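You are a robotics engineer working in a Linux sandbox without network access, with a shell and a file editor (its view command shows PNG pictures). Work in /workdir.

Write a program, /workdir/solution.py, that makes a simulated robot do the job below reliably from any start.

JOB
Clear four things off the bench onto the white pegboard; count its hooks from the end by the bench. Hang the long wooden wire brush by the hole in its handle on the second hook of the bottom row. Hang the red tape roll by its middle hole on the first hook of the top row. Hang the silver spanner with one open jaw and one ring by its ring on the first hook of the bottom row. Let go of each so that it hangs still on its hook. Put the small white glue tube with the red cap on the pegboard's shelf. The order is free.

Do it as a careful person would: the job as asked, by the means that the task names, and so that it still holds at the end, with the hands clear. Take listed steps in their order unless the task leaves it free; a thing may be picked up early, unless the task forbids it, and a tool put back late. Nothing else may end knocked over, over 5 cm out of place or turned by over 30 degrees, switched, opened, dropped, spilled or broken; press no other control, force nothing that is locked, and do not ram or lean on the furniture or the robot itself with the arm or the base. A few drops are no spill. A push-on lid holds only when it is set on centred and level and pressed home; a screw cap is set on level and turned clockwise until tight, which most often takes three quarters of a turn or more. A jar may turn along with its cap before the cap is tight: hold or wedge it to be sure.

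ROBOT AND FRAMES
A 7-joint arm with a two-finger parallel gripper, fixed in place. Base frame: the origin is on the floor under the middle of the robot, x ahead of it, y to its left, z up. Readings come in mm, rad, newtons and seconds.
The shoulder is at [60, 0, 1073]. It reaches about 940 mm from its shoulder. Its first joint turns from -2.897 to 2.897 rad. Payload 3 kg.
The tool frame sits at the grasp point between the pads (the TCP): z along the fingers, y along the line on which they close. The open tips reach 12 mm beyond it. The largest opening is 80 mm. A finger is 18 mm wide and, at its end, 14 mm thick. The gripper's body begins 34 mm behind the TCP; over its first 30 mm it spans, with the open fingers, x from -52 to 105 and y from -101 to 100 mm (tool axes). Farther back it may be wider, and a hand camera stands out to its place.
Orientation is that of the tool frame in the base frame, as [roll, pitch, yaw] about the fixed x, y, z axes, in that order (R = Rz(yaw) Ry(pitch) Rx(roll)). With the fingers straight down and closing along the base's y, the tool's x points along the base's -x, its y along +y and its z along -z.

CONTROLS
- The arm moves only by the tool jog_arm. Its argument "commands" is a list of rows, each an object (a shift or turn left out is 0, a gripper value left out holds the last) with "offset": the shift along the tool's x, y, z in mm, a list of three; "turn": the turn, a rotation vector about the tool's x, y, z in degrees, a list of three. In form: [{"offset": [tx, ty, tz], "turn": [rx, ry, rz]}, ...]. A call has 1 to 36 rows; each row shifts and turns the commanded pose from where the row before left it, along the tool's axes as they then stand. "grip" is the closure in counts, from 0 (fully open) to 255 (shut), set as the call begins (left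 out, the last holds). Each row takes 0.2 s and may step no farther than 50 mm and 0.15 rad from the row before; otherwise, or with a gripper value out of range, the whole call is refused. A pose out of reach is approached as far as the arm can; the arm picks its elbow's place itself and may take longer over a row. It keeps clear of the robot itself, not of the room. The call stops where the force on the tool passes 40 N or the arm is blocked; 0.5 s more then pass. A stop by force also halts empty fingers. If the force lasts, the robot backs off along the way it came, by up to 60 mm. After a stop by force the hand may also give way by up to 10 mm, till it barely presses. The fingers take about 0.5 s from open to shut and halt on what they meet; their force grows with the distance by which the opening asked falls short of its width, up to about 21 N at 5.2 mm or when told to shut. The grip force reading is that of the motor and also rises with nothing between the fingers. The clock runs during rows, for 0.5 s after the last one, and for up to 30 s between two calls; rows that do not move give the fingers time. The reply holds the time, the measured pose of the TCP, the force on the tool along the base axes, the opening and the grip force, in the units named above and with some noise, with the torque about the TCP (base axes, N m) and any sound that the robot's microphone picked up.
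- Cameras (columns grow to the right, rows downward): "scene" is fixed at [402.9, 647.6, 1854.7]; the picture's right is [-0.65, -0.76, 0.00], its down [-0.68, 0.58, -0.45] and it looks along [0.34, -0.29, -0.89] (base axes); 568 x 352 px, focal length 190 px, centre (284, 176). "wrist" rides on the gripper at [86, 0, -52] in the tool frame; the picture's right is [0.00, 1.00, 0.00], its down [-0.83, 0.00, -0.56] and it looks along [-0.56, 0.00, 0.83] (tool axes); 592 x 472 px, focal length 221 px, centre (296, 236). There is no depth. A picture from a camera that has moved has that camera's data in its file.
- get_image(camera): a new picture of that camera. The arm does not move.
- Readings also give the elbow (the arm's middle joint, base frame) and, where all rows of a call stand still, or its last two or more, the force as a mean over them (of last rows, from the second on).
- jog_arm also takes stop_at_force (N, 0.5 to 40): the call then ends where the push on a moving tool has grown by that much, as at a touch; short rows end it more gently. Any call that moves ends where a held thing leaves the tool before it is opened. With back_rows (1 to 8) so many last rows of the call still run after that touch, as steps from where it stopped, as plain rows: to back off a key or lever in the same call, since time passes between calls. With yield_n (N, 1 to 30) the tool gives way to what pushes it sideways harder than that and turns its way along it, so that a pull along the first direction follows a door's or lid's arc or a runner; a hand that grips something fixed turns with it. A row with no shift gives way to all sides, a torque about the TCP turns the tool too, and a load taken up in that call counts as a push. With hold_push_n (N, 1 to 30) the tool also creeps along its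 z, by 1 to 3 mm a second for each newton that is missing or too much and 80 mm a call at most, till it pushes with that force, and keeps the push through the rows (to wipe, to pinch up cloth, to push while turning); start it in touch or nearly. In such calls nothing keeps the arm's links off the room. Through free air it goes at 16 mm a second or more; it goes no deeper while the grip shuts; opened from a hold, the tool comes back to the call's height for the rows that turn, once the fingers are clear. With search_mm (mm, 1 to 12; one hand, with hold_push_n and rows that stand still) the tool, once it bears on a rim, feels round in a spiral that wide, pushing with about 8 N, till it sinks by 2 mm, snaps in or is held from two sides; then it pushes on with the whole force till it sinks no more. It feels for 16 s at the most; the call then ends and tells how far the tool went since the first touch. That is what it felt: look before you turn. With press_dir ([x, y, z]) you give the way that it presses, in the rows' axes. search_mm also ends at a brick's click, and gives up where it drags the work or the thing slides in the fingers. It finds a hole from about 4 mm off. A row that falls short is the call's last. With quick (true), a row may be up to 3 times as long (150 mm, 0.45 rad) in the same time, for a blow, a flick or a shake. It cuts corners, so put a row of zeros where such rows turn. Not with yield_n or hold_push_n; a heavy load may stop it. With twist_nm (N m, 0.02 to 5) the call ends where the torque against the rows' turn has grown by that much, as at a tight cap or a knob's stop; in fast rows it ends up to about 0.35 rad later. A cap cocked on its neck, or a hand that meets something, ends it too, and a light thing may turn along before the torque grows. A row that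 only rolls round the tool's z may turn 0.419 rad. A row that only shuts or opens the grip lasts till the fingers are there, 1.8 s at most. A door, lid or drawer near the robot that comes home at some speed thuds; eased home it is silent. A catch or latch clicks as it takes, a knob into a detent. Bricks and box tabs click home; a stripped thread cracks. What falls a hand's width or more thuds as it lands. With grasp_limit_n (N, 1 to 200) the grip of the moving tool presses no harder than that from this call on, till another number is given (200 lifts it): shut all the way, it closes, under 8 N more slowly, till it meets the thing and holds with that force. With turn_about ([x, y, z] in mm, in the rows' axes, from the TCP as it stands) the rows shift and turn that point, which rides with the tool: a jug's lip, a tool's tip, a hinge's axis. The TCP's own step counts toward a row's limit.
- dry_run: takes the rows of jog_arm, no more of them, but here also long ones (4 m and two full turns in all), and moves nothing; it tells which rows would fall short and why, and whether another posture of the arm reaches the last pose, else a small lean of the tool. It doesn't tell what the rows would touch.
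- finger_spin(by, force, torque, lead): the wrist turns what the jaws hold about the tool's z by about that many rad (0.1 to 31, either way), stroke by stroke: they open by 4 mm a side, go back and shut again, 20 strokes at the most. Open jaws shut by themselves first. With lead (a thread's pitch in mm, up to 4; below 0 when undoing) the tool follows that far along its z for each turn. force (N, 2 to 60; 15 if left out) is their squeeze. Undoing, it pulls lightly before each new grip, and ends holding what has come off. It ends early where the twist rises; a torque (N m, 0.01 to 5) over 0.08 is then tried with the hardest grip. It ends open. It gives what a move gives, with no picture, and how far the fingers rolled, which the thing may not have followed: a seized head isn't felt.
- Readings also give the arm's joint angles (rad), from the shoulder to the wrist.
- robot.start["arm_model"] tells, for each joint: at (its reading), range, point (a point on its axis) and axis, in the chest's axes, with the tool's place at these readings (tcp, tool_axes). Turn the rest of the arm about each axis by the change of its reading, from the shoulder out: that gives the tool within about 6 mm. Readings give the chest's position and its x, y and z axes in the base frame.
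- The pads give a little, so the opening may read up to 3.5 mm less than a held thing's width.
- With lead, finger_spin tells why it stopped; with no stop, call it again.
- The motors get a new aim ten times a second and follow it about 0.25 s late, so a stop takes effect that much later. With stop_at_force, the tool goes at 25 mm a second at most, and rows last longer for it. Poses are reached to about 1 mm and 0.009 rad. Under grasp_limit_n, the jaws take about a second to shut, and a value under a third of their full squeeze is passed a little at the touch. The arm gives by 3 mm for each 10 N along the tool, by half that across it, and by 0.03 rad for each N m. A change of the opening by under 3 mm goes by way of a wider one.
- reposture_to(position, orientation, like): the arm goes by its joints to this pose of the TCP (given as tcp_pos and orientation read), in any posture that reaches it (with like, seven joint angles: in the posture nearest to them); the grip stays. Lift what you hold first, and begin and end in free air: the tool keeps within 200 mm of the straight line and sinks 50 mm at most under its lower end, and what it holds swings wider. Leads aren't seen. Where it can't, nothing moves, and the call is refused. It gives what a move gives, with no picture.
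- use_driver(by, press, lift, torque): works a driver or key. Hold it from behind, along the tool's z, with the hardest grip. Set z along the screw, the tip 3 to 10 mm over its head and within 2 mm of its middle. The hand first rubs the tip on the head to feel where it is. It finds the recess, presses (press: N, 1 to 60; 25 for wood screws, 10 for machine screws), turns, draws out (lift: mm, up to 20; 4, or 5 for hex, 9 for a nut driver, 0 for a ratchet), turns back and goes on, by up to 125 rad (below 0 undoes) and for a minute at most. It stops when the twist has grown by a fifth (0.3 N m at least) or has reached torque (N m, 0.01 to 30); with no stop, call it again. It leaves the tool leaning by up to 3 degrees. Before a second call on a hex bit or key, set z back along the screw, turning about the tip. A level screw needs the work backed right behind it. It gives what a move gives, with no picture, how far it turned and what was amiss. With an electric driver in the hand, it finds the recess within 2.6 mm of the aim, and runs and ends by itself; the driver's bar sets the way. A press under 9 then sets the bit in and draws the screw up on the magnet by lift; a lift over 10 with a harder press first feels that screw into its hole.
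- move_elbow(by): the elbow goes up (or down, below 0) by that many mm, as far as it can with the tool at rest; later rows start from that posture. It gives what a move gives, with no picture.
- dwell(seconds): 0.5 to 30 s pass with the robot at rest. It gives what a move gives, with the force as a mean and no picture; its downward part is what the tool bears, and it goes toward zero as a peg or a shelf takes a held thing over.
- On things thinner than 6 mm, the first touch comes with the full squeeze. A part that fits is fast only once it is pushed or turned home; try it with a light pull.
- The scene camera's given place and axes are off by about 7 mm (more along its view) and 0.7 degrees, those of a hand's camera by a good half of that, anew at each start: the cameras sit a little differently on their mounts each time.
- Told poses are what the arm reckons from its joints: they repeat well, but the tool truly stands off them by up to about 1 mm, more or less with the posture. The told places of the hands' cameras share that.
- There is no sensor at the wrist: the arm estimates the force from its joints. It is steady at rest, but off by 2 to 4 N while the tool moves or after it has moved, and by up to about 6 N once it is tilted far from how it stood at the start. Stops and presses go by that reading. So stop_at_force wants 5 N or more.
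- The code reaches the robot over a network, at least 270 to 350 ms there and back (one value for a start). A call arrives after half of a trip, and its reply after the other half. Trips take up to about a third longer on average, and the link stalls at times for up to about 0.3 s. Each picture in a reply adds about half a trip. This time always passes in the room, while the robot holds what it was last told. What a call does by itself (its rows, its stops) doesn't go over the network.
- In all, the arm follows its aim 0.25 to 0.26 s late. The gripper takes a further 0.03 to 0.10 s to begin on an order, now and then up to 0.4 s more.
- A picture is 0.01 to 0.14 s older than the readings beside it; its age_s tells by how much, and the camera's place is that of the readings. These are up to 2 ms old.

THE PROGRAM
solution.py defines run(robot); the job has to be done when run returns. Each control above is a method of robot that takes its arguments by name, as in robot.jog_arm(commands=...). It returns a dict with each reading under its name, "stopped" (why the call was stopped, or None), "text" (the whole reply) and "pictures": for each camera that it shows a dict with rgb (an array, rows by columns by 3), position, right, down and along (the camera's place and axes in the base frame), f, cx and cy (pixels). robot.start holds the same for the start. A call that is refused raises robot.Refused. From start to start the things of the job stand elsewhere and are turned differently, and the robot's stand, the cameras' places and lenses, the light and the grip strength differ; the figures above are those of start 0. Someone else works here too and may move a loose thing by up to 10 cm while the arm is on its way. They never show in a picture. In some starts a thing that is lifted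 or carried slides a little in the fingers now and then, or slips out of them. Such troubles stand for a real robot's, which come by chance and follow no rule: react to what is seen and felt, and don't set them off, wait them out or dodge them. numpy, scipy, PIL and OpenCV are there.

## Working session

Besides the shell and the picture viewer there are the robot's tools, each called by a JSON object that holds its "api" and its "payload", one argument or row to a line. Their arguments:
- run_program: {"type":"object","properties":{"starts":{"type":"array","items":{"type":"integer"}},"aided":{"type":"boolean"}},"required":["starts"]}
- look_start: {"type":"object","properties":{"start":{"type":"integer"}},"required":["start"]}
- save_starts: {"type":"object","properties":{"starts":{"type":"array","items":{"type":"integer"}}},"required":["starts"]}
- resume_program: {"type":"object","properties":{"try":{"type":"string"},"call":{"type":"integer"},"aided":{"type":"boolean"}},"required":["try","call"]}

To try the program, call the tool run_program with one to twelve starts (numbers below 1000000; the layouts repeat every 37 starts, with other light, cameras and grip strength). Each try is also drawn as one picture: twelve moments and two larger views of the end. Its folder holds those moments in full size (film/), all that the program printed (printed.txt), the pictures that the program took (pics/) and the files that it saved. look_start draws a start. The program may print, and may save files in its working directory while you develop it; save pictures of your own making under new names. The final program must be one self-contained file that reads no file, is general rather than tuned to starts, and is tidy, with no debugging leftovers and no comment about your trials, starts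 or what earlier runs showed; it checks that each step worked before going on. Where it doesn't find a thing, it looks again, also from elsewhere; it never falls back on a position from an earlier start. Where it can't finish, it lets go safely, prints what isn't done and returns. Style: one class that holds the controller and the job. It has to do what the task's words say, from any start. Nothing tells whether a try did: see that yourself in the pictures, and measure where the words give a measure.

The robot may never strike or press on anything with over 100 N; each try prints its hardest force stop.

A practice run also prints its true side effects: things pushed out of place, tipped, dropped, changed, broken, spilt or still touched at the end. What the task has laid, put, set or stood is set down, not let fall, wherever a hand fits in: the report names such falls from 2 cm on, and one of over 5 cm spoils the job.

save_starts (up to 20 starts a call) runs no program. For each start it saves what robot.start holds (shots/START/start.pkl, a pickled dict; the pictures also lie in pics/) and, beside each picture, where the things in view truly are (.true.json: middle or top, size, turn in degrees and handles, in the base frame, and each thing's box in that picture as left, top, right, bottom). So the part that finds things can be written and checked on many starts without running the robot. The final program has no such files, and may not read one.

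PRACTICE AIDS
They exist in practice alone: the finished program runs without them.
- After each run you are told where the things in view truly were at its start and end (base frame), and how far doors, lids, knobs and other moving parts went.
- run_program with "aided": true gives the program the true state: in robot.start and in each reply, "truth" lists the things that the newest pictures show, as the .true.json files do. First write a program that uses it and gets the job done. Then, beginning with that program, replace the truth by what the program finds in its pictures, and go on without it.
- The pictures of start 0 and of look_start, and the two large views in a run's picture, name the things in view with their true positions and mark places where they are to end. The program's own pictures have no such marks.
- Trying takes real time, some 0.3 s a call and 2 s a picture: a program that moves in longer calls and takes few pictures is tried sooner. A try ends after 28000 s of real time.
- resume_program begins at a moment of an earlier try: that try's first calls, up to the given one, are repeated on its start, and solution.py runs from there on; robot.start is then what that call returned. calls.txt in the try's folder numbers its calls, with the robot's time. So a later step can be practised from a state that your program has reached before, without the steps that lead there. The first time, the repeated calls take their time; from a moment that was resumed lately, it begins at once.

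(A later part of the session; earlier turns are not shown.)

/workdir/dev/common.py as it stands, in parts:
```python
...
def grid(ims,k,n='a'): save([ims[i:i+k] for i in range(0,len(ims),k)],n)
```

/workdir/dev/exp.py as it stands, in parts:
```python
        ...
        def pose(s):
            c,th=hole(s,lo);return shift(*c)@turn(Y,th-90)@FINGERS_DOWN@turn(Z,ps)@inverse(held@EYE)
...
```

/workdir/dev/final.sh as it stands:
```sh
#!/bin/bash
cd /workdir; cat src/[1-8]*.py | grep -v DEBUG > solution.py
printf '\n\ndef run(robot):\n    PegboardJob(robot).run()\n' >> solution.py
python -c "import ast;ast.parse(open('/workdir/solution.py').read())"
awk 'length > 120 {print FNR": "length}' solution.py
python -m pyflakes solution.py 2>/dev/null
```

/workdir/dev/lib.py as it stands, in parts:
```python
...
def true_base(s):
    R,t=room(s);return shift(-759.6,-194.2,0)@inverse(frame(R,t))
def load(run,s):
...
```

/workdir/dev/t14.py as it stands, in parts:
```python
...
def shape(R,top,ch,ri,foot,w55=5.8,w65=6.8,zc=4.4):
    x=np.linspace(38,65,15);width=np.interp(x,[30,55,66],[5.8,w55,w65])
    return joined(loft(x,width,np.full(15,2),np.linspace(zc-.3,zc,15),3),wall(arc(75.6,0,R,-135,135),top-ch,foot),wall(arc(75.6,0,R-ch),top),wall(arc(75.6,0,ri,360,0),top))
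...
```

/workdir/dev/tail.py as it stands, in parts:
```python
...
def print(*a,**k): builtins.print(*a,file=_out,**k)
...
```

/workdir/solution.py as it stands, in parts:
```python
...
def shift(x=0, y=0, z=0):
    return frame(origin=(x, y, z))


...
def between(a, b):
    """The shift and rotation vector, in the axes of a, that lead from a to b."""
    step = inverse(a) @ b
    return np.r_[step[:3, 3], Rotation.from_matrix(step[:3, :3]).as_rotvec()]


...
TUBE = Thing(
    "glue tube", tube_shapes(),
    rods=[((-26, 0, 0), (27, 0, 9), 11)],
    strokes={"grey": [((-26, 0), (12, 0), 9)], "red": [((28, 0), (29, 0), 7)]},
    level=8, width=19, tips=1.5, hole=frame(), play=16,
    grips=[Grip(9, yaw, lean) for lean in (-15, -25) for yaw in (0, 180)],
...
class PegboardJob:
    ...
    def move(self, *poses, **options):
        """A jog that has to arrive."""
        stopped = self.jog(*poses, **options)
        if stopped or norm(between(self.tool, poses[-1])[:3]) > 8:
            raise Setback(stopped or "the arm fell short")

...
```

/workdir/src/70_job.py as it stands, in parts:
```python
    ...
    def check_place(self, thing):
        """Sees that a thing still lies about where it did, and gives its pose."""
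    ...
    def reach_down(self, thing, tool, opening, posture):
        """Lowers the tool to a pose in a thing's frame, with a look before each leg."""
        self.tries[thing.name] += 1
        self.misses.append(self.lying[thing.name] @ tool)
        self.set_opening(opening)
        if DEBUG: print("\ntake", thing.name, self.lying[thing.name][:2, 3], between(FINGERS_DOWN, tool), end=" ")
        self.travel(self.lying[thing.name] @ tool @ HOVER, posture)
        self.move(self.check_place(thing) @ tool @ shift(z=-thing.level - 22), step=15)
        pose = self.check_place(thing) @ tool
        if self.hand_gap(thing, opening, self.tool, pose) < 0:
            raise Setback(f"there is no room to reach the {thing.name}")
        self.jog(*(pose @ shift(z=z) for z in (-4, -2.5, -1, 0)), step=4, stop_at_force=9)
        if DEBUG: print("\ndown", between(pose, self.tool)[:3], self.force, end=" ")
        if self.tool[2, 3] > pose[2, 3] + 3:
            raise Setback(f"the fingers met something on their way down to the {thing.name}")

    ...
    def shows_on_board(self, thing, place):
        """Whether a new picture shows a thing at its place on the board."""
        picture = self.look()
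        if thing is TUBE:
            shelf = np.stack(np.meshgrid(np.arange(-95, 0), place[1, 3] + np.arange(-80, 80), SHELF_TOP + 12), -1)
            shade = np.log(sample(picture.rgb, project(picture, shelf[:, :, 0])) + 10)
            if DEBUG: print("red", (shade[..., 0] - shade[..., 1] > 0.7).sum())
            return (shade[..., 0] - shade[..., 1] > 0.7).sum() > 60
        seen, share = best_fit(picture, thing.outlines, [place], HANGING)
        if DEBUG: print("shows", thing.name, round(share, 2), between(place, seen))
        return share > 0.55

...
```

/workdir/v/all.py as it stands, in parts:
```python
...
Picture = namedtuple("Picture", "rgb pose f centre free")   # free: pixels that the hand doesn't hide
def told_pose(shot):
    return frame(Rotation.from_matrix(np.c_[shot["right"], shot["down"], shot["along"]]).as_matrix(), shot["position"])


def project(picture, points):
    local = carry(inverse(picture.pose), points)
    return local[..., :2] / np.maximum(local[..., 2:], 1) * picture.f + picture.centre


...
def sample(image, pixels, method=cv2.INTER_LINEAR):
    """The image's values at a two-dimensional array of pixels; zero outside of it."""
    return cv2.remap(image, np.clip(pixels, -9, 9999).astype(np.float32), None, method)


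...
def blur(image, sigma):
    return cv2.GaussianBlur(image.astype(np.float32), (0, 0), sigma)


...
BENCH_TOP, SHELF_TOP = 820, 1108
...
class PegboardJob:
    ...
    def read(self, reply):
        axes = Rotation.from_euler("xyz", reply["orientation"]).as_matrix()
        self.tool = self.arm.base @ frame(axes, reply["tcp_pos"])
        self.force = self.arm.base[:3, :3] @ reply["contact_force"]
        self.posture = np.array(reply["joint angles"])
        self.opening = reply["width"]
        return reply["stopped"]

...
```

View /workdir/runs/034_start137/film.png

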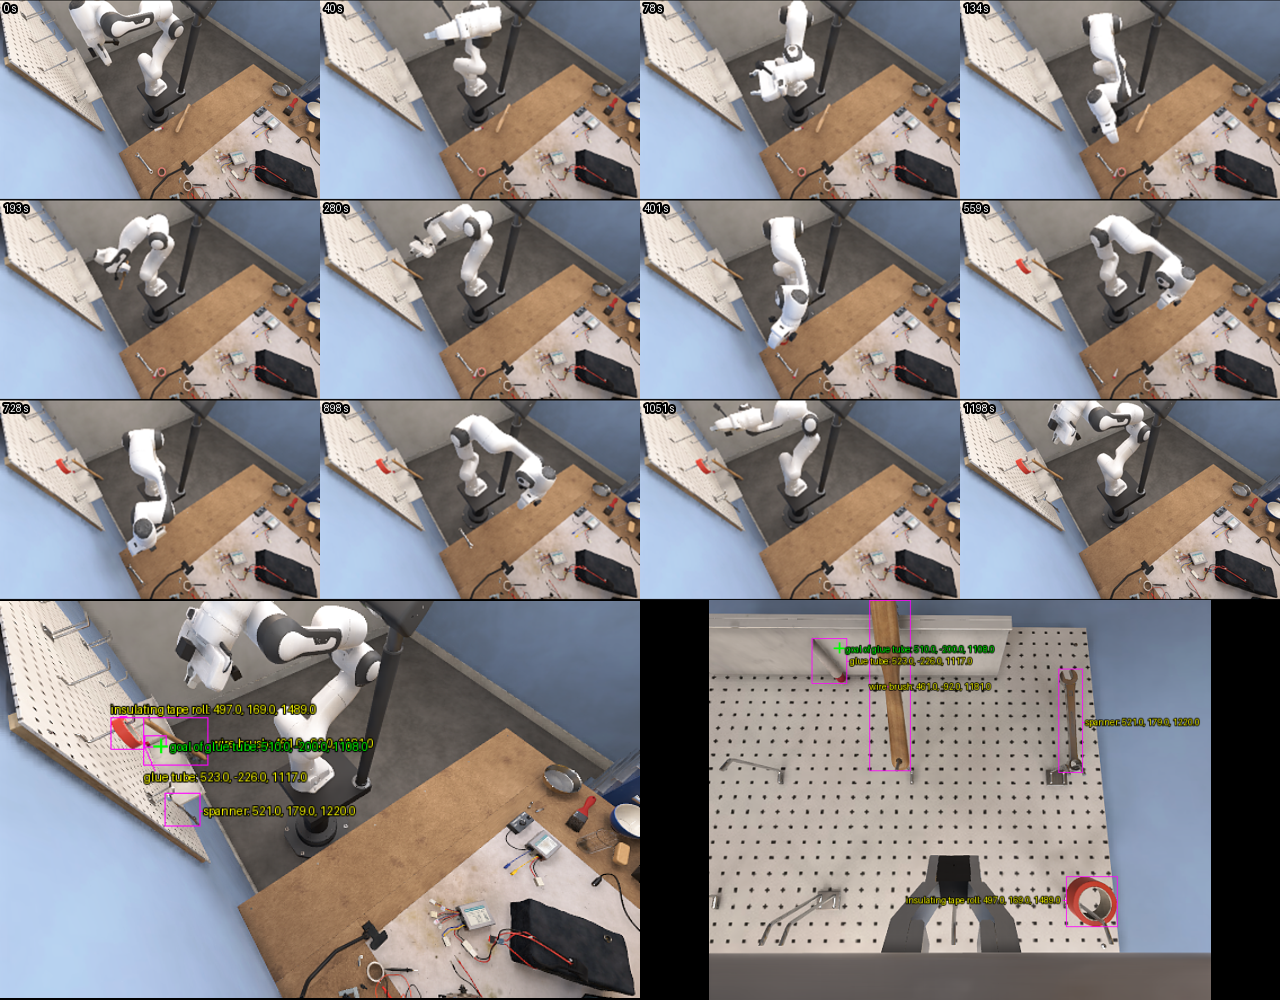

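```bash
cd /workdir && cp solution.py solution_v34.py && ls runs/034_start137/pics | grep wrist.png | tr '\n' ' ' | sed 's/_wrist.png//g'; echo; grep -n "grip" runs/034_start137/calls.txt | cut -c1-60 | head -3; sed -n '400,403p' runs/034_start137/calls.txt | cut -c1-200
```

```text
000 003 009 015 025 036 042 048 054 060 068 071 078 087 089 103 107 112 118 120 141 144 146 148 150 152 154 157 159 161 163 165 168 170 173 175 185 190 196 207 210 215 224 226 238 242 246 252 254 268 270 272 274 276 278 281 284 291 294 300 308 310 320 325 328 335 338 346 350 353 360 362 371 375 379 384 386 420 428 437 442 454 457 462 467 470 473 478 484 486 496 500 505 510 513 516 520 530 532 544 548 552 557 560 563 567 571 573 584 586 588 590 592 594 596 598 600 602 604 606 608 610 613 623 626 631 636 639 642 646 647 660 668 673 684 687 693 698 701 704 708 709 721 730 735 745 746 747 
400 723.0 s reposture_to
401 724.3 s reposture_to
402 725.9 s reposture_to
403 727.6 s reposture_to
```

```bash
cd /workdir && python - <<'EOF'
exec(open('/workdir/dev/lib.py').read())
B=true_base(137);ims=[]
for n in (175,420,428,437,442,646,660,668,673,745):
    f=f'runs/034_start137/pics/{n:03d}_wrist';m=json.load(open(f+'.json'));rgb=np.array(Image.open(f+'.png').convert('RGB'))
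    p=Picture(blur(rgb,.7),B@told_pose(m),221,np.array([295.5,235.5]),np.ones(rgb.shape[:2],'u1'))
    shelf=np.stack(np.meshgrid(np.arange(-95,30),-470+np.arange(-80,80),SHELF_TOP+12),-1)
    im=sample(p.rgb,project(p,shelf[:,:,0]));sh=np.log(im+10);r=sh[...,0]-sh[...,1]
    print(n,p.pose[:3,3].round(),(r[:,:95]>.7).sum(),[(int((r>t).sum())) for t in (.7,.6,.5,.4,.3)],[int((r-(sh[...,1]-sh[...,2])>t).sum()) for t in (.4,.3,.2,.1)])
    ims.append(cv2.resize(im.astype('u1'),None,fx=2,fy=2))
grid(ims,5)
EOF
```

```text
175 [-194. -345. 1278.] 0 [0, 0, 0, 0, 0] [0, 0, 0, 0]
420 [-270. -470. 1203.] 0 [0, 0, 24, 77, 153] [27, 80, 163, 320]
428 [-234. -468. 1255.] 31 [71, 93, 119, 152, 197] [128, 159, 209, 304]
437 [-236. -385. 1216.] 32 [80, 110, 148, 198, 266] [155, 205, 270, 396]
442 [-245. -536. 1235.] 37 [69, 99, 126, 167, 223] [137, 177, 236, 340]
646 [-199.   78. 1162.] 0 [0, 0, 0, 0, 0] [0, 0, 0, 0]
660 [-236. -467. 1254.] 25 [72, 93, 116, 152, 200] [126, 159, 207, 296]
668 [-236. -385. 1216.] 32 [83, 117, 152, 200, 272] [165, 211, 282, 416]
673 [-246. -536. 1235.] 38 [68, 98, 130, 169, 228] [139, 179, 239, 350]
745 [-316. -252. 1391.] 33 [163, 183, 214, 248, 452] [221, 256, 312, 415]
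```

View /workdir/v/a.png

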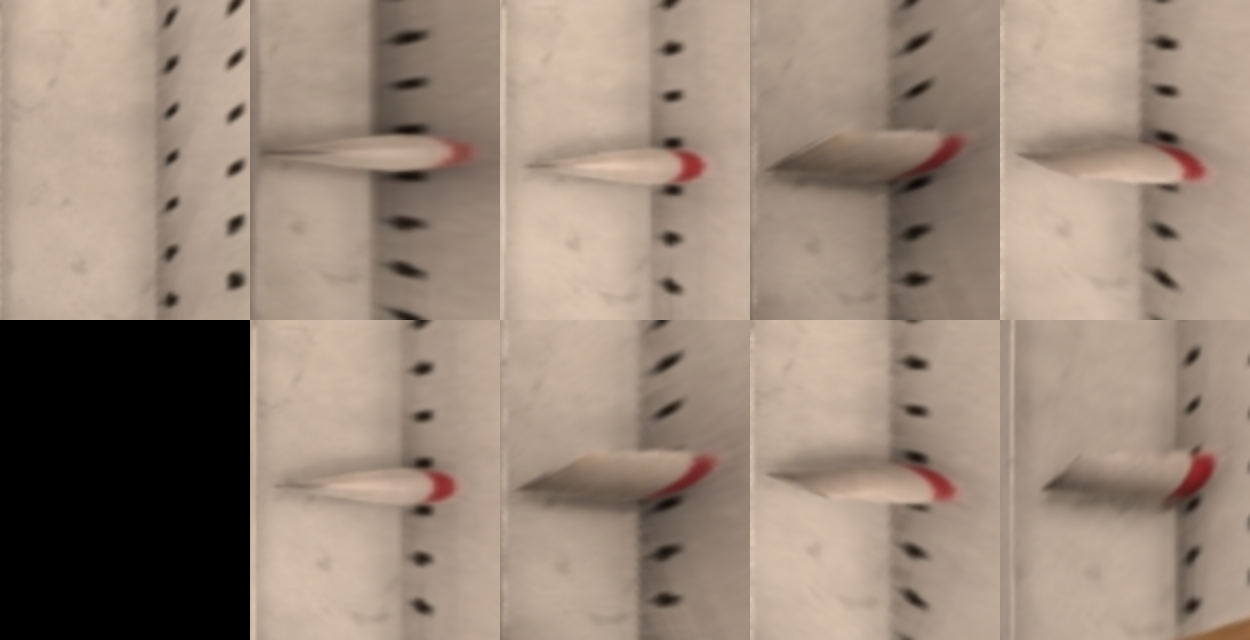

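```bash
cd /workdir && python - <<'EOF'
def sub(f,a,b,n=1):
    s=open(f).read(); assert s.count(a)==n,(f,a,s.count(a)); open(f,'w').write(s.replace(a,b))
f='src/70_job.py'
sub(f,'''np.arange(-95, 0), place[1, 3] + np.arange(-80, 80), SHELF_TOP + 12), -1)
            shade = np.log(sample(picture.rgb, project(picture, shelf[:, :, 0])) + 10)
            if DEBUG: print("red", (shade[..., 0] - shade[..., 1] > 0.7).sum())
            return (shade[..., 0] - shade[..., 1] > 0.7).sum() > 60
''','''np.arange(-95, 25), place[1, 3] + np.arange(-80, 80), SHELF_TOP + 12), -1)
            redness = np.log(sample(picture.rgb, project(picture, shelf[:, :, 0])) + 10) @ (1, -2, 1)
            if DEBUG: print("cap", (redness > 0.3).sum())
            return (redness > 0.3).sum() > 40
''')
sub(f,'''        self.move(self.check_place(thing) @ tool @ shift(z=-thing.level - 22), step=15)
        pose = self.check_place(thing) @ tool
''','''        from_above = self.check_place(thing)
        self.move(from_above @ tool @ shift(z=-thing.level - 22), step=15)
        place = self.check_place(thing)
        if thing is TUBE:       # seen end on, it doesn't show how far off it is
            place = place @ shift(between(place, from_above)[0])
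        pose = place @ tool
''')
EOF
python - <<'EOF'
exec(open('/workdir/dev/lib.py').read())
shelf=np.stack(np.meshgrid(np.arange(-95,25),-470+np.arange(-80,80),SHELF_TOP+12),-1)[:,:,0]
for s in (114,116,123,124,125,126,127,128,129,130,131,132):
    L=load(33,s);c=lambda k,dy=0:int((np.log(sample(L['pic'](k).rgb,project(L['pic'](k),shelf+(0,dy,0)))+10)@(1,-2,1)>.3).sum())
    print(s,'empty',max(c(k) for k in range(1,9)),'brush region',c(L['n']-1,140),'tube',c(L['n']-1),end=' | ')
EOF
dev/final.sh; md5sum solution.py
```

```text
114 empty 0 brush region 0 tube 478 | 116 empty 0 brush region 0 tube 478 | 123 empty 0 brush region 0 tube 515 | 124 empty 0 brush region 0 tube 498 | 125 empty 0 brush region 0 tube 319 | 126 empty 0 brush region 0 tube 464 | 127 empty 0 brush region 0 tube 430 | 128 empty 0 brush region 0 tube 433 | 129 empty 0 brush region 0 tube 472 | 130 empty 0 brush region 0 tube 467 | 131 empty 0 brush region 0 tube 303 | 132 empty 0 brush region 0 tube 501 | 8241786f1a94aeea7086d6c72acd5177  solution.py
```

{"api": "run_program", "payload": {
  "starts": [145,146,147,148,149,150,151,152,153,154,155,174]
}}

```text
start 145: the program ran to its end; ended at 591 s after 350 calls; force stops 0; side effects: none; picture: runs/035_start145/film.png
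truly, at the start (base frame, mm): wire brush middle [564.0, 377.0, 840.0], turned -19.0 degrees; bottom second pegboard hook top [441.0, -491.0, 1303.0], turned -135.0 degrees; insulating tape roll middle [788.0, 177.0, 829.0], turned -110.0 degrees; top left pegboard hook top [616.0, -307.0, 1507.0], turned -135.0 degrees; spanner middle [872.0, -49.0, 824.0], turned 5.0 degrees; bottom left pegboard hook top [632.0, -324.0, 1302.0], turned -135.0 degrees; glue tube middle [552.0, 189.0, 826.0], turned -149.0 degrees
truly, at the end (base frame, mm): wire brush middle [406.0, -458.0, 1181.0], turned 135.0 degrees; bottom second pegboard hook top [441.0, -491.0, 1303.0], turned -135.0 degrees; insulating tape roll middle [611.0, -302.0, 1489.0], turned 43.0 degrees; top left pegboard hook top [616.0, -307.0, 1507.0], turned -135.0 degrees; spanner middle [636.0, -313.0, 1220.0], turned 153.0 degrees; bottom left pegboard hook top [632.0, -324.0, 1302.0], turned -135.0 degrees; glue tube middle [344.0, -592.0, 1114.0], turned 135.0 degrees; pegboard shelf top [361.0, -573.0, 1108.0], turned -135.0 degrees
truly, parts that move: magnifier lens turns from 0 (shut) to 55 (open) degrees: 0 at the start, 0 to 0 on the way, 0 at the end
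Setback: the tape roll slipped out of the fingers
Setback: the spanner is not where it was

start 146: the program ran to its end; ended at 701 s after 417 calls; force stops 0; side effects: none; picture: runs/035_start146/film.png
truly, at the start (base frame, mm): wire brush middle [214.0, 619.0, 840.0], turned -12.0 degrees; bottom second pegboard hook top [759.0, -86.0, 1303.0], turned -90.0 degrees; insulating tape roll middle [395.0, 623.0, 829.0], turned -167.0 degrees; top left pegboard hook top [753.0, 168.0, 1507.0], turned -90.0 degrees; spanner middle [549.0, 623.0, 824.0], turned 7.0 degrees; bottom left pegboard hook top [776.0, 168.0, 1302.0], turned -90.0 degrees; glue tube middle [437.0, 390.0, 826.0], turned -2.0 degrees; pegboard shelf top [760.0, -200.0, 1108.0], turned -90.0 degrees
truly, at the end (base frame, mm): wire brush middle [711.0, -87.0, 1181.0], turned -180.0 degrees; bottom second pegboard hook top [759.0, -86.0, 1303.0], turned -90.0 degrees; insulating tape roll middle [747.0, 168.0, 1489.0], turned 100.0 degrees; top left pegboard hook top [753.0, 168.0, 1507.0], turned -90.0 degrees; spanner middle [772.0, 178.0, 1220.0], turned -160.0 degrees; bottom left pegboard hook top [776.0, 168.0, 1302.0], turned -90.0 degrees; glue tube middle [769.0, -225.0, 1114.0], turned -180.0 degrees; pegboard shelf top [760.0, -200.0, 1108.0], turned -90.0 degrees
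truly, parts that move: magnifier lens turns from 0 (shut) to 55 (open) degrees: 0 at the start, 0 to 0 on the way, 0 at the end
Setback: the glue tube slipped out of the fingers
Setback: the held thing left the tool; the commanded pose is now the measured one
Setback: the held thing left the tool; the commanded pose is now the measured one
Setback: stopped in row 15: the held thing left the tool; the commanded pose is now the measured one

start 147: the program ran to its end; ended at 773 s after 438 calls; force stops 0; side effects: none; picture: runs/035_start147/film.png
truly, at the start (base frame, mm): wire brush middle [209.0, 541.0, 840.0], turned 8.0 degrees; bottom second pegboard hook top [659.0, -86.0, 1303.0], turned -90.0 degrees; insulating tape roll middle [510.0, 547.0, 829.0], turned 136.0 degrees; top left pegboard hook top [653.0, 168.0, 1507.0], turned -90.0 degrees; spanner middle [400.0, 386.0, 824.0], turned -177.0 degrees; bottom left pegboard hook top [676.0, 168.0, 1302.0], turned -90.0 degrees; glue tube middle [222.0, 630.0, 826.0], turned 18.0 degrees; pegboard shelf top [660.0, -200.0, 1108.0], turned -90.0 degrees
truly, at the end (base frame, mm): wire brush middle [611.0, -87.0, 1181.0], turned -180.0 degrees; bottom second pegboard hook top [659.0, -86.0, 1303.0], turned -90.0 degrees; insulating tape roll middle [647.0, 168.0, 1488.0], turned 96.0 degrees; top left pegboard hook top [653.0, 168.0, 1507.0], turned -90.0 degrees; spanner middle [671.0, 178.0, 1220.0], turned -163.0 degrees; bottom left pegboard hook top [676.0, 168.0, 1302.0], turned -90.0 degrees; glue tube middle [659.0, -226.0, 1114.0], turned -180.0 degrees; pegboard shelf top [660.0, -200.0, 1108.0], turned -90.0 degrees
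truly, parts that move: rocker switch turns from -13 (shut) to 13 (open) degrees: -13 at the start, -13 to -13 on the way, -13 at the end
Setback: the held thing left the tool; the commanded pose is now the measured one
Setback: the tape roll slipped out of the fingers
Setback: the held thing left the tool; the commanded pose is now the measured one

start 148: the program ran to its end; ended at 570 s after 340 calls; force stops 1, the hardest at 40 N; side effects: none; picture: runs/035_start148/film.png
truly, at the start (base frame, mm): wire brush middle [77.0, 452.0, 840.0], turned 63.0 degrees; bottom second pegboard hook top [709.0, -136.0, 1303.0], turned -90.0 degrees; insulating tape roll middle [438.0, 548.0, 829.0], turned -101.0 degrees; top left pegboard hook top [703.0, 118.0, 1507.0], turned -90.0 degrees; spanner middle [662.0, 496.0, 824.0], turned -72.0 degrees; bottom left pegboard hook top [726.0, 118.0, 1302.0], turned -90.0 degrees; glue tube middle [220.0, 580.0, 826.0], turned -80.0 degrees; pegboard shelf top [710.0, -250.0, 1108.0], turned -90.0 degrees
truly, at the end (base frame, mm): wire brush middle [661.0, -137.0, 1181.0], turned -180.0 degrees; bottom second pegboard hook top [709.0, -136.0, 1303.0], turned -90.0 degrees; insulating tape roll middle [696.0, 118.0, 1489.0], turned -91.0 degrees; top left pegboard hook top [703.0, 118.0, 1507.0], turned -90.0 degrees; spanner middle [721.0, 128.0, 1220.0], turned -164.0 degrees; bottom left pegboard hook top [726.0, 118.0, 1302.0], turned -90.0 degrees; glue tube middle [717.0, -276.0, 1114.0], turned -180.0 degrees; pegboard shelf top [710.0, -250.0, 1108.0], turned -90.0 degrees
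Setback: stopped in row 10: the force on the tool passed its limit at 40 N (the readings are from after the stop); the commanded pose is now the measured one

start 149: the program ran to its end; ended at 493 s after 304 calls; force stops 0; side effects: none; picture: runs/035_start149/film.png
truly, at the start (base frame, mm): wire brush middle [284.0, 495.0, 840.0], turned 32.0 degrees; bottom second pegboard hook top [659.0, -36.0, 1303.0], turned -90.0 degrees; insulating tape roll middle [460.0, 664.0, 829.0], turned -54.0 degrees; top left pegboard hook top [653.0, 218.0, 1507.0], turned -90.0 degrees; spanner middle [604.0, 476.0, 824.0], turned -26.0 degrees; bottom left pegboard hook top [676.0, 218.0, 1302.0], turned -90.0 degrees; glue tube middle [177.0, 635.0, 826.0], turned -114.0 degrees; pegboard shelf top [660.0, -150.0, 1108.0], turned -90.0 degrees
truly, at the end (base frame, mm): wire brush middle [611.0, -37.0, 1181.0], turned -179.0 degrees; bottom second pegboard hook top [659.0, -36.0, 1303.0], turned -90.0 degrees; insulating tape roll middle [646.0, 218.0, 1489.0], turned 80.0 degrees; top left pegboard hook top [653.0, 218.0, 1507.0], turned -90.0 degrees; spanner middle [673.0, 229.0, 1220.0], turned -164.0 degrees; bottom left pegboard hook top [676.0, 218.0, 1302.0], turned -90.0 degrees; glue tube middle [665.0, -176.0, 1114.0], turned -180.0 degrees; pegboard shelf top [660.0, -150.0, 1108.0], turned -90.0 degrees
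truly, parts that move: magnifier lens turns from 0 (shut) to 55 (open) degrees: 0 at the start, 0 to 0 on the way, 0 at the end

start 150: the program ran to its end; ended at 668 s after 382 calls; force stops 0; side effects: none; picture: runs/035_start150/film.png
truly, at the start (base frame, mm): wire brush middle [200.0, 628.0, 840.0], turned -78.0 degrees; bottom second pegboard hook top [659.0, -86.0, 1303.0], turned -90.0 degrees; insulating tape roll middle [456.0, 613.0, 829.0], turned -179.0 degrees; spanner middle [591.0, 631.0, 824.0], turned -139.0 degrees; bottom left pegboard hook top [676.0, 168.0, 1302.0], turned -90.0 degrees; glue tube middle [373.0, 615.0, 826.0], turned -11.0 degrees; pegboard shelf top [660.0, -200.0, 1108.0], turned -90.0 degrees
truly, at the end (base frame, mm): wire brush middle [611.0, -88.0, 1181.0], turned -178.0 degrees; bottom second pegboard hook top [659.0, -86.0, 1303.0], turned -90.0 degrees; insulating tape roll middle [645.0, 168.0, 1489.0], turned 95.0 degrees; top left pegboard hook top [653.0, 168.0, 1507.0], turned -90.0 degrees; spanner middle [672.0, 178.0, 1220.0], turned -163.0 degrees; bottom left pegboard hook top [676.0, 168.0, 1302.0], turned -90.0 degrees; glue tube middle [667.0, -225.0, 1114.0], turned 1.0 degrees; pegboard shelf top [660.0, -200.0, 1108.0], turned -90.0 degrees
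Setback: the tape roll is not where it was

start 151: the program ran to its end; ended at 618 s after 364 calls; force stops 0; side effects: none; picture: runs/035_start151/film.png
truly, at the start (base frame, mm): wire brush middle [331.0, 358.0, 840.0], turned -166.0 degrees; bottom second pegboard hook top [759.0, -136.0, 1303.0], turned -90.0 degrees; insulating tape roll middle [668.0, 529.0, 829.0], turned -152.0 degrees; top left pegboard hook top [753.0, 118.0, 1507.0], turned -90.0 degrees; spanner middle [556.0, 436.0, 824.0], turned -180.0 degrees; bottom left pegboard hook top [776.0, 118.0, 1302.0], turned -90.0 degrees; glue tube middle [466.0, 519.0, 826.0], turned -176.0 degrees; pegboard shelf top [760.0, -250.0, 1108.0], turned -90.0 degrees
truly, at the end (base frame, mm): wire brush middle [711.0, -136.0, 1181.0], turned -179.0 degrees; bottom second pegboard hook top [759.0, -136.0, 1303.0], turned -90.0 degrees; insulating tape roll middle [746.0, 118.0, 1488.0], turned -84.0 degrees; top left pegboard hook top [753.0, 118.0, 1507.0], turned -90.0 degrees; spanner middle [774.0, 129.0, 1220.0], turned -160.0 degrees; bottom left pegboard hook top [776.0, 118.0, 1302.0], turned -90.0 degrees; glue tube middle [758.0, -276.0, 1114.0], turned -180.0 degrees; pegboard shelf top [760.0, -250.0, 1108.0], turned -90.0 degrees
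truly, parts that move: magnifier lens turns from 0 (shut) to 55 (open) degrees: 0 at the start, 0 to 0 on the way, 0 at the end
Setback: the tape roll is not where it was

start 152: the program ran to its end; ended at 509 s after 310 calls; force stops 0; side effects: none; picture: runs/035_start152/film.png
truly, at the start (base frame, mm): wire brush middle [570.0, 156.0, 840.0], turned -70.0 degrees; bottom second pegboard hook top [476.0, -527.0, 1303.0], turned -135.0 degrees; insulating tape roll middle [872.0, 25.0, 829.0], turned 126.0 degrees; top left pegboard hook top [651.0, -342.0, 1507.0], turned -135.0 degrees; spanner middle [757.0, 75.0, 824.0], turned -111.0 degrees; bottom left pegboard hook top [668.0, -359.0, 1302.0], turned -135.0 degrees; glue tube middle [593.0, 281.0, 826.0], turned -49.0 degrees; pegboard shelf top [396.0, -608.0, 1108.0], turned -135.0 degrees
truly, at the end (base frame, mm): wire brush middle [442.0, -493.0, 1181.0], turned 135.0 degrees; bottom second pegboard hook top [476.0, -527.0, 1303.0], turned -135.0 degrees; insulating tape roll middle [646.0, -337.0, 1489.0], turned -133.0 degrees; top left pegboard hook top [651.0, -342.0, 1507.0], turned -135.0 degrees; spanner middle [672.0, -349.0, 1220.0], turned 152.0 degrees; bottom left pegboard hook top [668.0, -359.0, 1302.0], turned -135.0 degrees; glue tube middle [378.0, -626.0, 1114.0], turned 135.0 degrees; pegboard shelf top [396.0, -608.0, 1108.0], turned -135.0 degrees
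truly, parts that move: magnifier lens turns from 0 (shut) to 55 (open) degrees: 0 at the start, 0 to 0 on the way, 0 at the end

start 153: the program ran to its end; ended at 587 s after 350 calls; force stops 0; side effects: none; picture: runs/035_start153/film.png
truly, at the start (base frame, mm): wire brush middle [50.0, 500.0, 840.0], turned 122.0 degrees; bottom second pegboard hook top [659.0, -136.0, 1303.0], turned -90.0 degrees; insulating tape roll middle [262.0, 560.0, 829.0], turned 176.0 degrees; top left pegboard hook top [653.0, 118.0, 1507.0], turned -90.0 degrees; spanner middle [669.0, 564.0, 824.0], turned 65.0 degrees; bottom left pegboard hook top [676.0, 118.0, 1302.0], turned -90.0 degrees; glue tube middle [175.0, 489.0, 826.0], turned 62.0 degrees; pegboard shelf top [660.0, -250.0, 1108.0], turned -90.0 degrees
truly, at the end (base frame, mm): wire brush middle [611.0, -137.0, 1181.0], turned -179.0 degrees; bottom second pegboard hook top [659.0, -136.0, 1303.0], turned -90.0 degrees; insulating tape roll middle [645.0, 119.0, 1489.0], turned 163.0 degrees; top left pegboard hook top [653.0, 118.0, 1507.0], turned -90.0 degrees; spanner middle [672.0, 129.0, 1220.0], turned -167.0 degrees; bottom left pegboard hook top [676.0, 118.0, 1302.0], turned -90.0 degrees; glue tube middle [658.0, -276.0, 1114.0], turned -180.0 degrees; pegboard shelf top [660.0, -250.0, 1108.0], turned -90.0 degrees
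Setback: the wire brush is not where it was

start 154: the program ran to its end; ended at 606 s after 363 calls; force stops 0; side effects: none; picture: runs/035_start154/film.png
truly, at the start (base frame, mm): wire brush middle [159.0, 525.0, 840.0], turned 70.0 degrees; bottom second pegboard hook top [659.0, -36.0, 1303.0], turned -90.0 degrees; insulating tape roll middle [470.0, 606.0, 829.0], turned 21.0 degrees; top left pegboard hook top [653.0, 218.0, 1507.0], turned -90.0 degrees; spanner middle [673.0, 592.0, 824.0], turned 56.0 degrees; bottom left pegboard hook top [676.0, 218.0, 1302.0], turned -90.0 degrees; glue tube middle [267.0, 629.0, 826.0], turned -53.0 degrees; pegboard shelf top [660.0, -150.0, 1108.0], turned -90.0 degrees
truly, at the end (base frame, mm): wire brush middle [611.0, -36.0, 1181.0], turned -180.0 degrees; bottom second pegboard hook top [659.0, -36.0, 1303.0], turned -90.0 degrees; insulating tape roll middle [645.0, 218.0, 1489.0], turned -79.0 degrees; top left pegboard hook top [653.0, 218.0, 1507.0], turned -90.0 degrees; spanner middle [672.0, 228.0, 1220.0], turned -160.0 degrees; bottom left pegboard hook top [676.0, 218.0, 1302.0], turned -90.0 degrees; glue tube middle [651.0, -175.0, 1117.0], turned -180.0 degrees; pegboard shelf top [660.0, -150.0, 1108.0], turned -90.0 degrees
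truly, parts that move: magnifier lens turns from 0 (shut) to 55 (open) degrees: 0 at the start, 0 to 0 on the way, 0 at the end
Setback: the held thing left the tool; the commanded pose is now the measured one
Setback: stopped in row 23: the held thing left the tool; the commanded pose is now the measured one

start 155: the program ran to its end; ended at 550 s after 331 calls; force stops 0; side effects: none; picture: runs/035_start155/film.png
truly, at the start (base frame, mm): wire brush middle [1.0, 557.0, 840.0], turned 98.0 degrees; bottom second pegboard hook top [559.0, -36.0, 1303.0], turned -90.0 degrees; insulating tape roll middle [377.0, 676.0, 829.0], turned 68.0 degrees; top left pegboard hook top [553.0, 218.0, 1507.0], turned -90.0 degrees; spanner middle [548.0, 688.0, 824.0], turned -126.0 degrees; bottom left pegboard hook top [576.0, 218.0, 1302.0], turned -90.0 degrees; glue tube middle [124.0, 609.0, 826.0], turned 65.0 degrees; pegboard shelf top [560.0, -150.0, 1108.0], turned -90.0 degrees
truly, at the end (base frame, mm): wire brush middle [511.0, -34.0, 1181.0], turned 176.0 degrees; bottom second pegboard hook top [559.0, -36.0, 1303.0], turned -90.0 degrees; insulating tape roll middle [544.0, 218.0, 1489.0], turned 103.0 degrees; top left pegboard hook top [553.0, 218.0, 1507.0], turned -90.0 degrees; spanner middle [573.0, 229.0, 1220.0], turned -161.0 degrees; bottom left pegboard hook top [576.0, 218.0, 1302.0], turned -90.0 degrees; glue tube middle [555.0, -176.0, 1114.0], turned -180.0 degrees; pegboard shelf top [560.0, -150.0, 1108.0], turned -90.0 degrees
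truly, parts that move: magnifier lens turns from 0 (shut) to 55 (open) degrees: 0 at the start, 0 to 0 on the way, 0 at the end

start 174: the program ran to its end; ended at 616 s after 361 calls; force stops 0; side effects: none; picture: runs/035_start174/film.png
truly, at the start (base frame, mm): wire brush middle [33.0, 428.0, 840.0], turned 28.0 degrees; bottom second pegboard hook top [509.0, -86.0, 1303.0], turned -90.0 degrees; insulating tape roll middle [388.0, 644.0, 829.0], turned -3.0 degrees; top left pegboard hook top [503.0, 168.0, 1507.0], turned -90.0 degrees; spanner middle [460.0, 528.0, 824.0], turned -80.0 degrees; bottom left pegboard hook top [526.0, 168.0, 1302.0], turned -90.0 degrees; glue tube middle [239.0, 388.0, 826.0], turned 160.0 degrees; pegboard shelf top [510.0, -200.0, 1108.0], turned -90.0 degrees
truly, at the end (base frame, mm): wire brush middle [461.0, -80.0, 1181.0], turned 171.0 degrees; bottom second pegboard hook top [509.0, -86.0, 1303.0], turned -90.0 degrees; insulating tape roll middle [496.0, 168.0, 1488.0], turned 91.0 degrees; top left pegboard hook top [503.0, 168.0, 1507.0], turned -90.0 degrees; spanner middle [523.0, 179.0, 1220.0], turned -166.0 degrees; bottom left pegboard hook top [526.0, 168.0, 1302.0], turned -90.0 degrees; glue tube middle [504.0, -225.0, 1114.0], turned 0.0 degrees; pegboard shelf top [510.0, -200.0, 1108.0], turned -90.0 degrees
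truly, parts that move: magnifier lens turns from 0 (shut) to 55 (open) degrees: 0 at the start, 0 to 0 on the way, 0 at the end; stripper handle turns from 0 (shut) to 22 (open) degrees: -0 at the start, -0 to -0 on the way, -0 at the end
Setback: the held thing left the tool; the commanded pose is now the measured one
```

```bash
cd /workdir && cp solution.py solution_v35.py && rm -rf src_v35 && cp -r src src_v35 && ls runs/035_start148; cat runs/035_start148/printed.txt; awk '{printf "%s:%s%s ", $1, int($2), substr($4,1,1)} NF>4 {printf "<<%s>> ", $0}' runs/035_start148/calls.txt | tr ' ' '\n' | grep -v 'r$' | tr '\n' ' ' | cut -c1-2500
```

```text
calls.txt
film
film.png
pics
printed.txt
solution.py
Setback: stopped in row 10: the force on the tool passed its limit at 40 N (the readings are from after the stop); the commanded pose is now the measured one
1:1j 2:3j 3:4g 5:7d 6:8g 10:15d 11:15g 18:28d 19:28g 26:43d 27:43g 31:50d 32:50g 36:57d 37:57g 41:64d 42:64g 46:71d 47:72g 48:78d 52:85d 53:85g 56:90d 57:90g 59:94d 60:94g 61:106j 64:110d 65:111g 66:113j 67:113g 68:117j 69:119j 70:121j 83:142d 84:146j 85:147j 86:150j 87:155j 88:157j 89:165j 90:168j 91:168g 92:170d 97:179d 98:180g 101:185d 102:185g 104:189d 105:189g 106:198j 110:205d 111:206g 112:208j 113:208g 114:212j 115:213j 116:216j 126:231d 127:232g 128:234j 129:234g 130:236j 131:237g 132:239j 133:240g 134:242j 135:242g 136:244j 137:245g 138:248j 139:249g 140:251j 141:253j 142:254g 143:256d 149:265d 150:266g 153:271d 154:272g 156:275d 157:275g 158:282j 161:286d 162:287g 163:288j 164:289g 165:293j 166:295j 167:298j 177:313d 178:314g 179:316j 180:317g 181:318j 182:318g 183:320j 184:320g 185:322j 186:322g 187:324j 188:324g 189:326j 190:326g 191:328j 192:329g 193:331j 194:331g 195:334j 196:334g 197:337j 198:338g 199:340j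 200:340g 201:341j 202:342g 203:344j 204:344g 205:346j 206:349j 207:349g 208:351d 218:369d 219:369g 222:374d 223:375g 225:378d 226:378g 227:383j 234:394d 235:395g 236:397j 237:397g 238:400j 239:402j 240:405j 241:407d 242:409j 246:417d 247:417g 250:422d 251:423g 253:427d 254:427g 255:433j 260:443d 261:443g 262:446j 263:446g 264:449j 265:451j 266:459j 267:460j 268:462j 269:463j 270:466j 271:467d 273:471d 274:471g 277:476d 278:477g 280:481d 281:481g 282:486j 285:492d 286:493g 287:495j 288:495g 289:498j 290:500j 291:503j 297:513d 298:513g 299:515j 300:516g 301:517j 302:517g 303:519j 304:520g 305:521j 306:522g 307:523j 308:524g 309:525j 310:525g 311:527j 312:527g 313:528j 314:529g 315:531j 316:531g 317:533j 318:533g 319:535j 320:536g 321:538j 322:539g 323:542j 324:542g 325:544j 326:546j 327:547g 328:549d 329:551j 335:561d 336:567d 337:568g 338:568g 339:569g 340:569g 
```

```bash
cd /workdir && python - <<'EOF'
exec(open('/workdir/dev/lib.py').read())
B=true_base(148);ims=[]
fs=sorted(glob.glob('runs/035_start148/pics/*wrist.png'));ns=[int(f.split('/')[-1][:3]) for f in fs];print([n for n in ns if 210<n<290])
for n in [n for n in ns if 215<n<268]:
    f=f'runs/035_start148/pics/{n:03d}_wrist';m=json.load(open(f+'.json'));rgb=np.array(Image.open(f+'.png').convert('RGB'))
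    print(n,(B@told_pose(m))[:3,3].round())
    ims.append(cv2.putText(rgb[:400].copy(),str(n),(5,20),0,.7,(0,255,0),2))
grid([ims[i] for i in (0,3,4,5,8,9)],3)
EOF
```

```text
[213, 215, 217, 219, 221, 223, 225, 227, 230, 232, 234, 236, 238, 240, 243, 257, 261, 264, 274, 276, 287]
217 [-178. -331. 1346.]
219 [-172. -331. 1334.]
221 [-169. -331. 1328.]
223 [-165. -331. 1319.]
225 [-162. -331. 1314.]
227 [-162. -331. 1302.]
230 [-157. -331. 1288.]
232 [-152. -331. 1274.]
234 [-144. -332. 1260.]
236 [-139. -331. 1253.]
238 [-138. -331. 1253.]
240 [-138. -332. 1252.]
243 [-198. -330. 1276.]
257 [-191.  162. 1162.]
261 [-412.  162. 1162.]
264 [-632.  162. 1162.]
```

View /workdir/v/a.png

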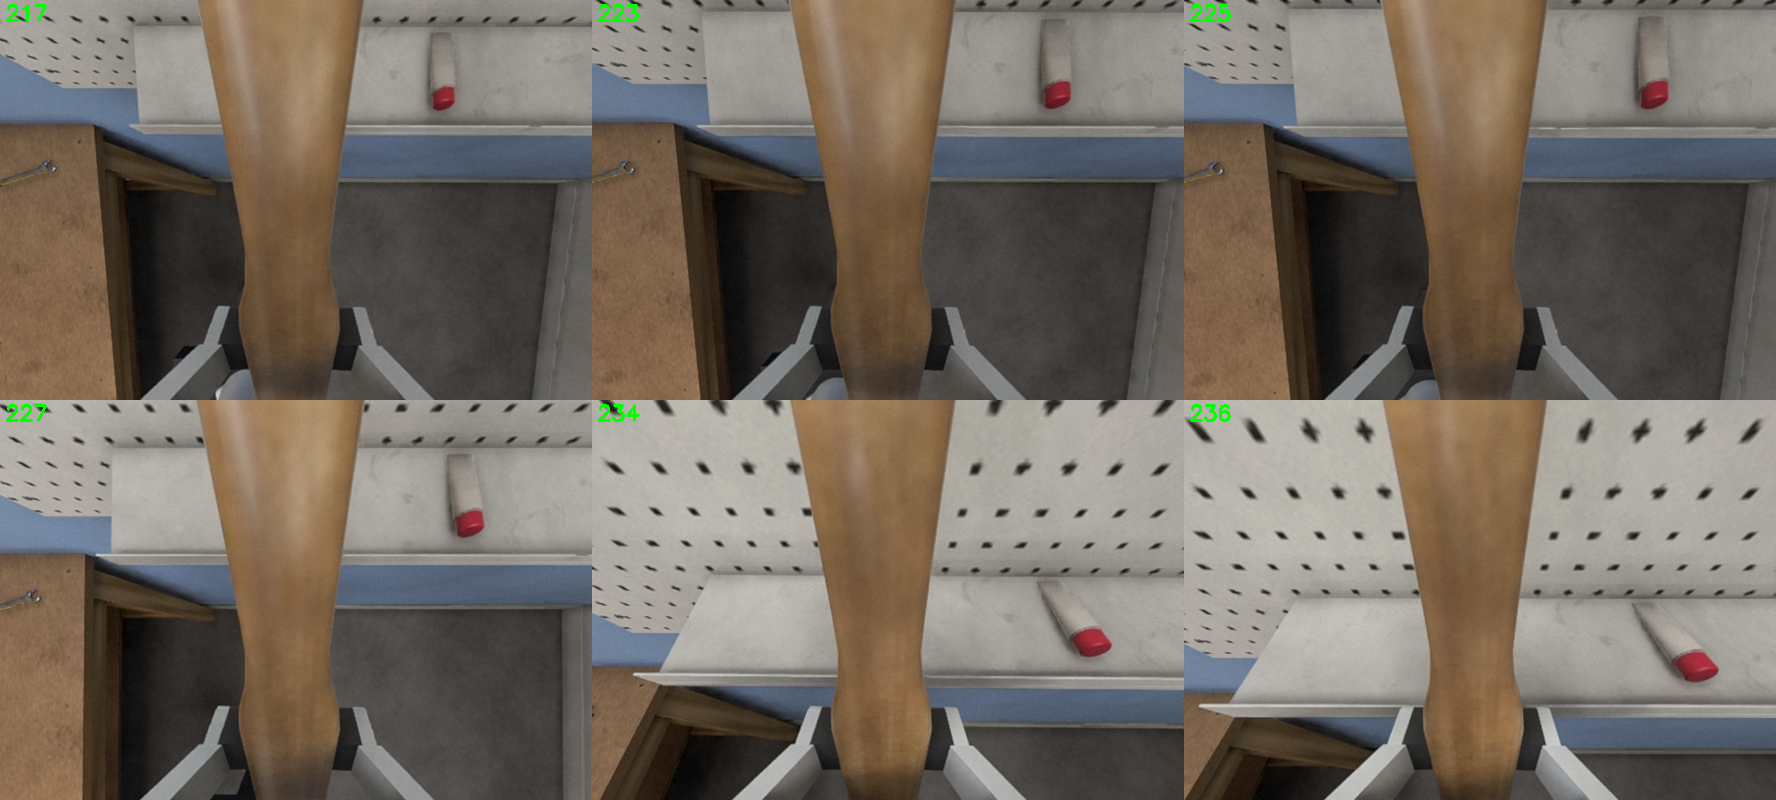

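```bash
cd /workdir && md5sum solution.py solution_v35.py && wc -l solution.py && ls && ls runs | tail -30 && cat dev/final.sh dev/mk.sh dev/e.sh
```

```text
8241786f1a94aeea7086d6c72acd5177  solution.py
8241786f1a94aeea7086d6c72acd5177  solution_v35.py
1387 solution.py
dev
pics
runs
shots
solution.py
solution_v34.py
solution_v35.py
src
src_v24
src_v32
src_v35
start0
v
033_start127
033_start128
033_start129
033_start130
033_start131
033_start132
034_start133
034_start134
034_start135
034_start136
034_start137
034_start138
034_start139
034_start140
034_start141
034_start142
034_start143
034_start144
035_start145
035_start146
035_start147
035_start148
035_start149
035_start150
035_start151
035_start152
035_start153
035_start154
035_start155
035_start174
#!/bin/bash
cd /workdir; cat src/[1-8]*.py | grep -v DEBUG > solution.py
printf '\n\ndef run(robot):\n    PegboardJob(robot).run()\n' >> solution.py
python -c "import ast;ast.parse(open('/workdir/solution.py').read())"
awk 'length > 120 {print FNR": "length}' solution.py
python -m pyflakes solution.py 2>/dev/null
#!/bin/bash
cd /workdir; cat src/[1-8]*.py "$@" > solution.py; python -c "import ast;ast.parse(open('/workdir/solution.py').read())"
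#!/bin/bash
# e.sh RUN : only the unusual events per start
for d in /workdir/runs/$(printf %03d $1)_*; do echo -n "== ${d##*start}: "; grep -o "Setback.*\|Not done.*\|!! heard.*\|!! STOP.*limit at [0-9]*\|!! MISS ....\|refused\|slid\|^take [a-z]*\|!! Trace.*\|.*Error:.*" $d/out.txt | sed 's/  */ /g; s/; the comm.*//; s/(the read.*//; s/^take \(..\).*/\1/; s/stopped in row [0-9]*: //; s/the force on the tool passed its limit at/F/; s/Setback: the held thing left the tool/LEFT/; s/Setback: the .* is not where it was/MOVED/; s/Setback: the .* slipped out of the fingers/SLIP/; s/!! heard: //' | tr '\n' '|'; echo; done
```

```bash
cd /workdir && d=$(ls -d runs/035*148*) && echo $d && ls $d && cat $d/printed.txt && sed -n 228,250p $d/calls.txt | cut -c1-260
```

```text
runs/035_start148
calls.txt
film
film.png
pics
printed.txt
solution.py
Setback: stopped in row 10: the force on the tool passed its limit at 40 N (the readings are from after the stop); the commanded pose is now the measured one
228 385.9 s reposture_to
229 387.4 s reposture_to
230 389.0 s reposture_to
231 390.6 s reposture_to
232 392.1 s reposture_to
233 393.6 s reposture_to
234 394.9 s dwell
235 395.4 s get_image
236 397.5 s jog_arm
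237 397.9 s get_image
238 400.9 s jog_arm
239 402.8 s jog_arm
240 405.5 s jog_arm
241 407.3 s dwell
242 409.6 s jog_arm
243 411.7 s reposture_to
244 413.8 s reposture_to
245 415.8 s reposture_to
246 417.2 s dwell
247 417.6 s get_image
248 419.5 s reposture_to
249 421.3 s reposture_to
250 422.7 s dwell
```

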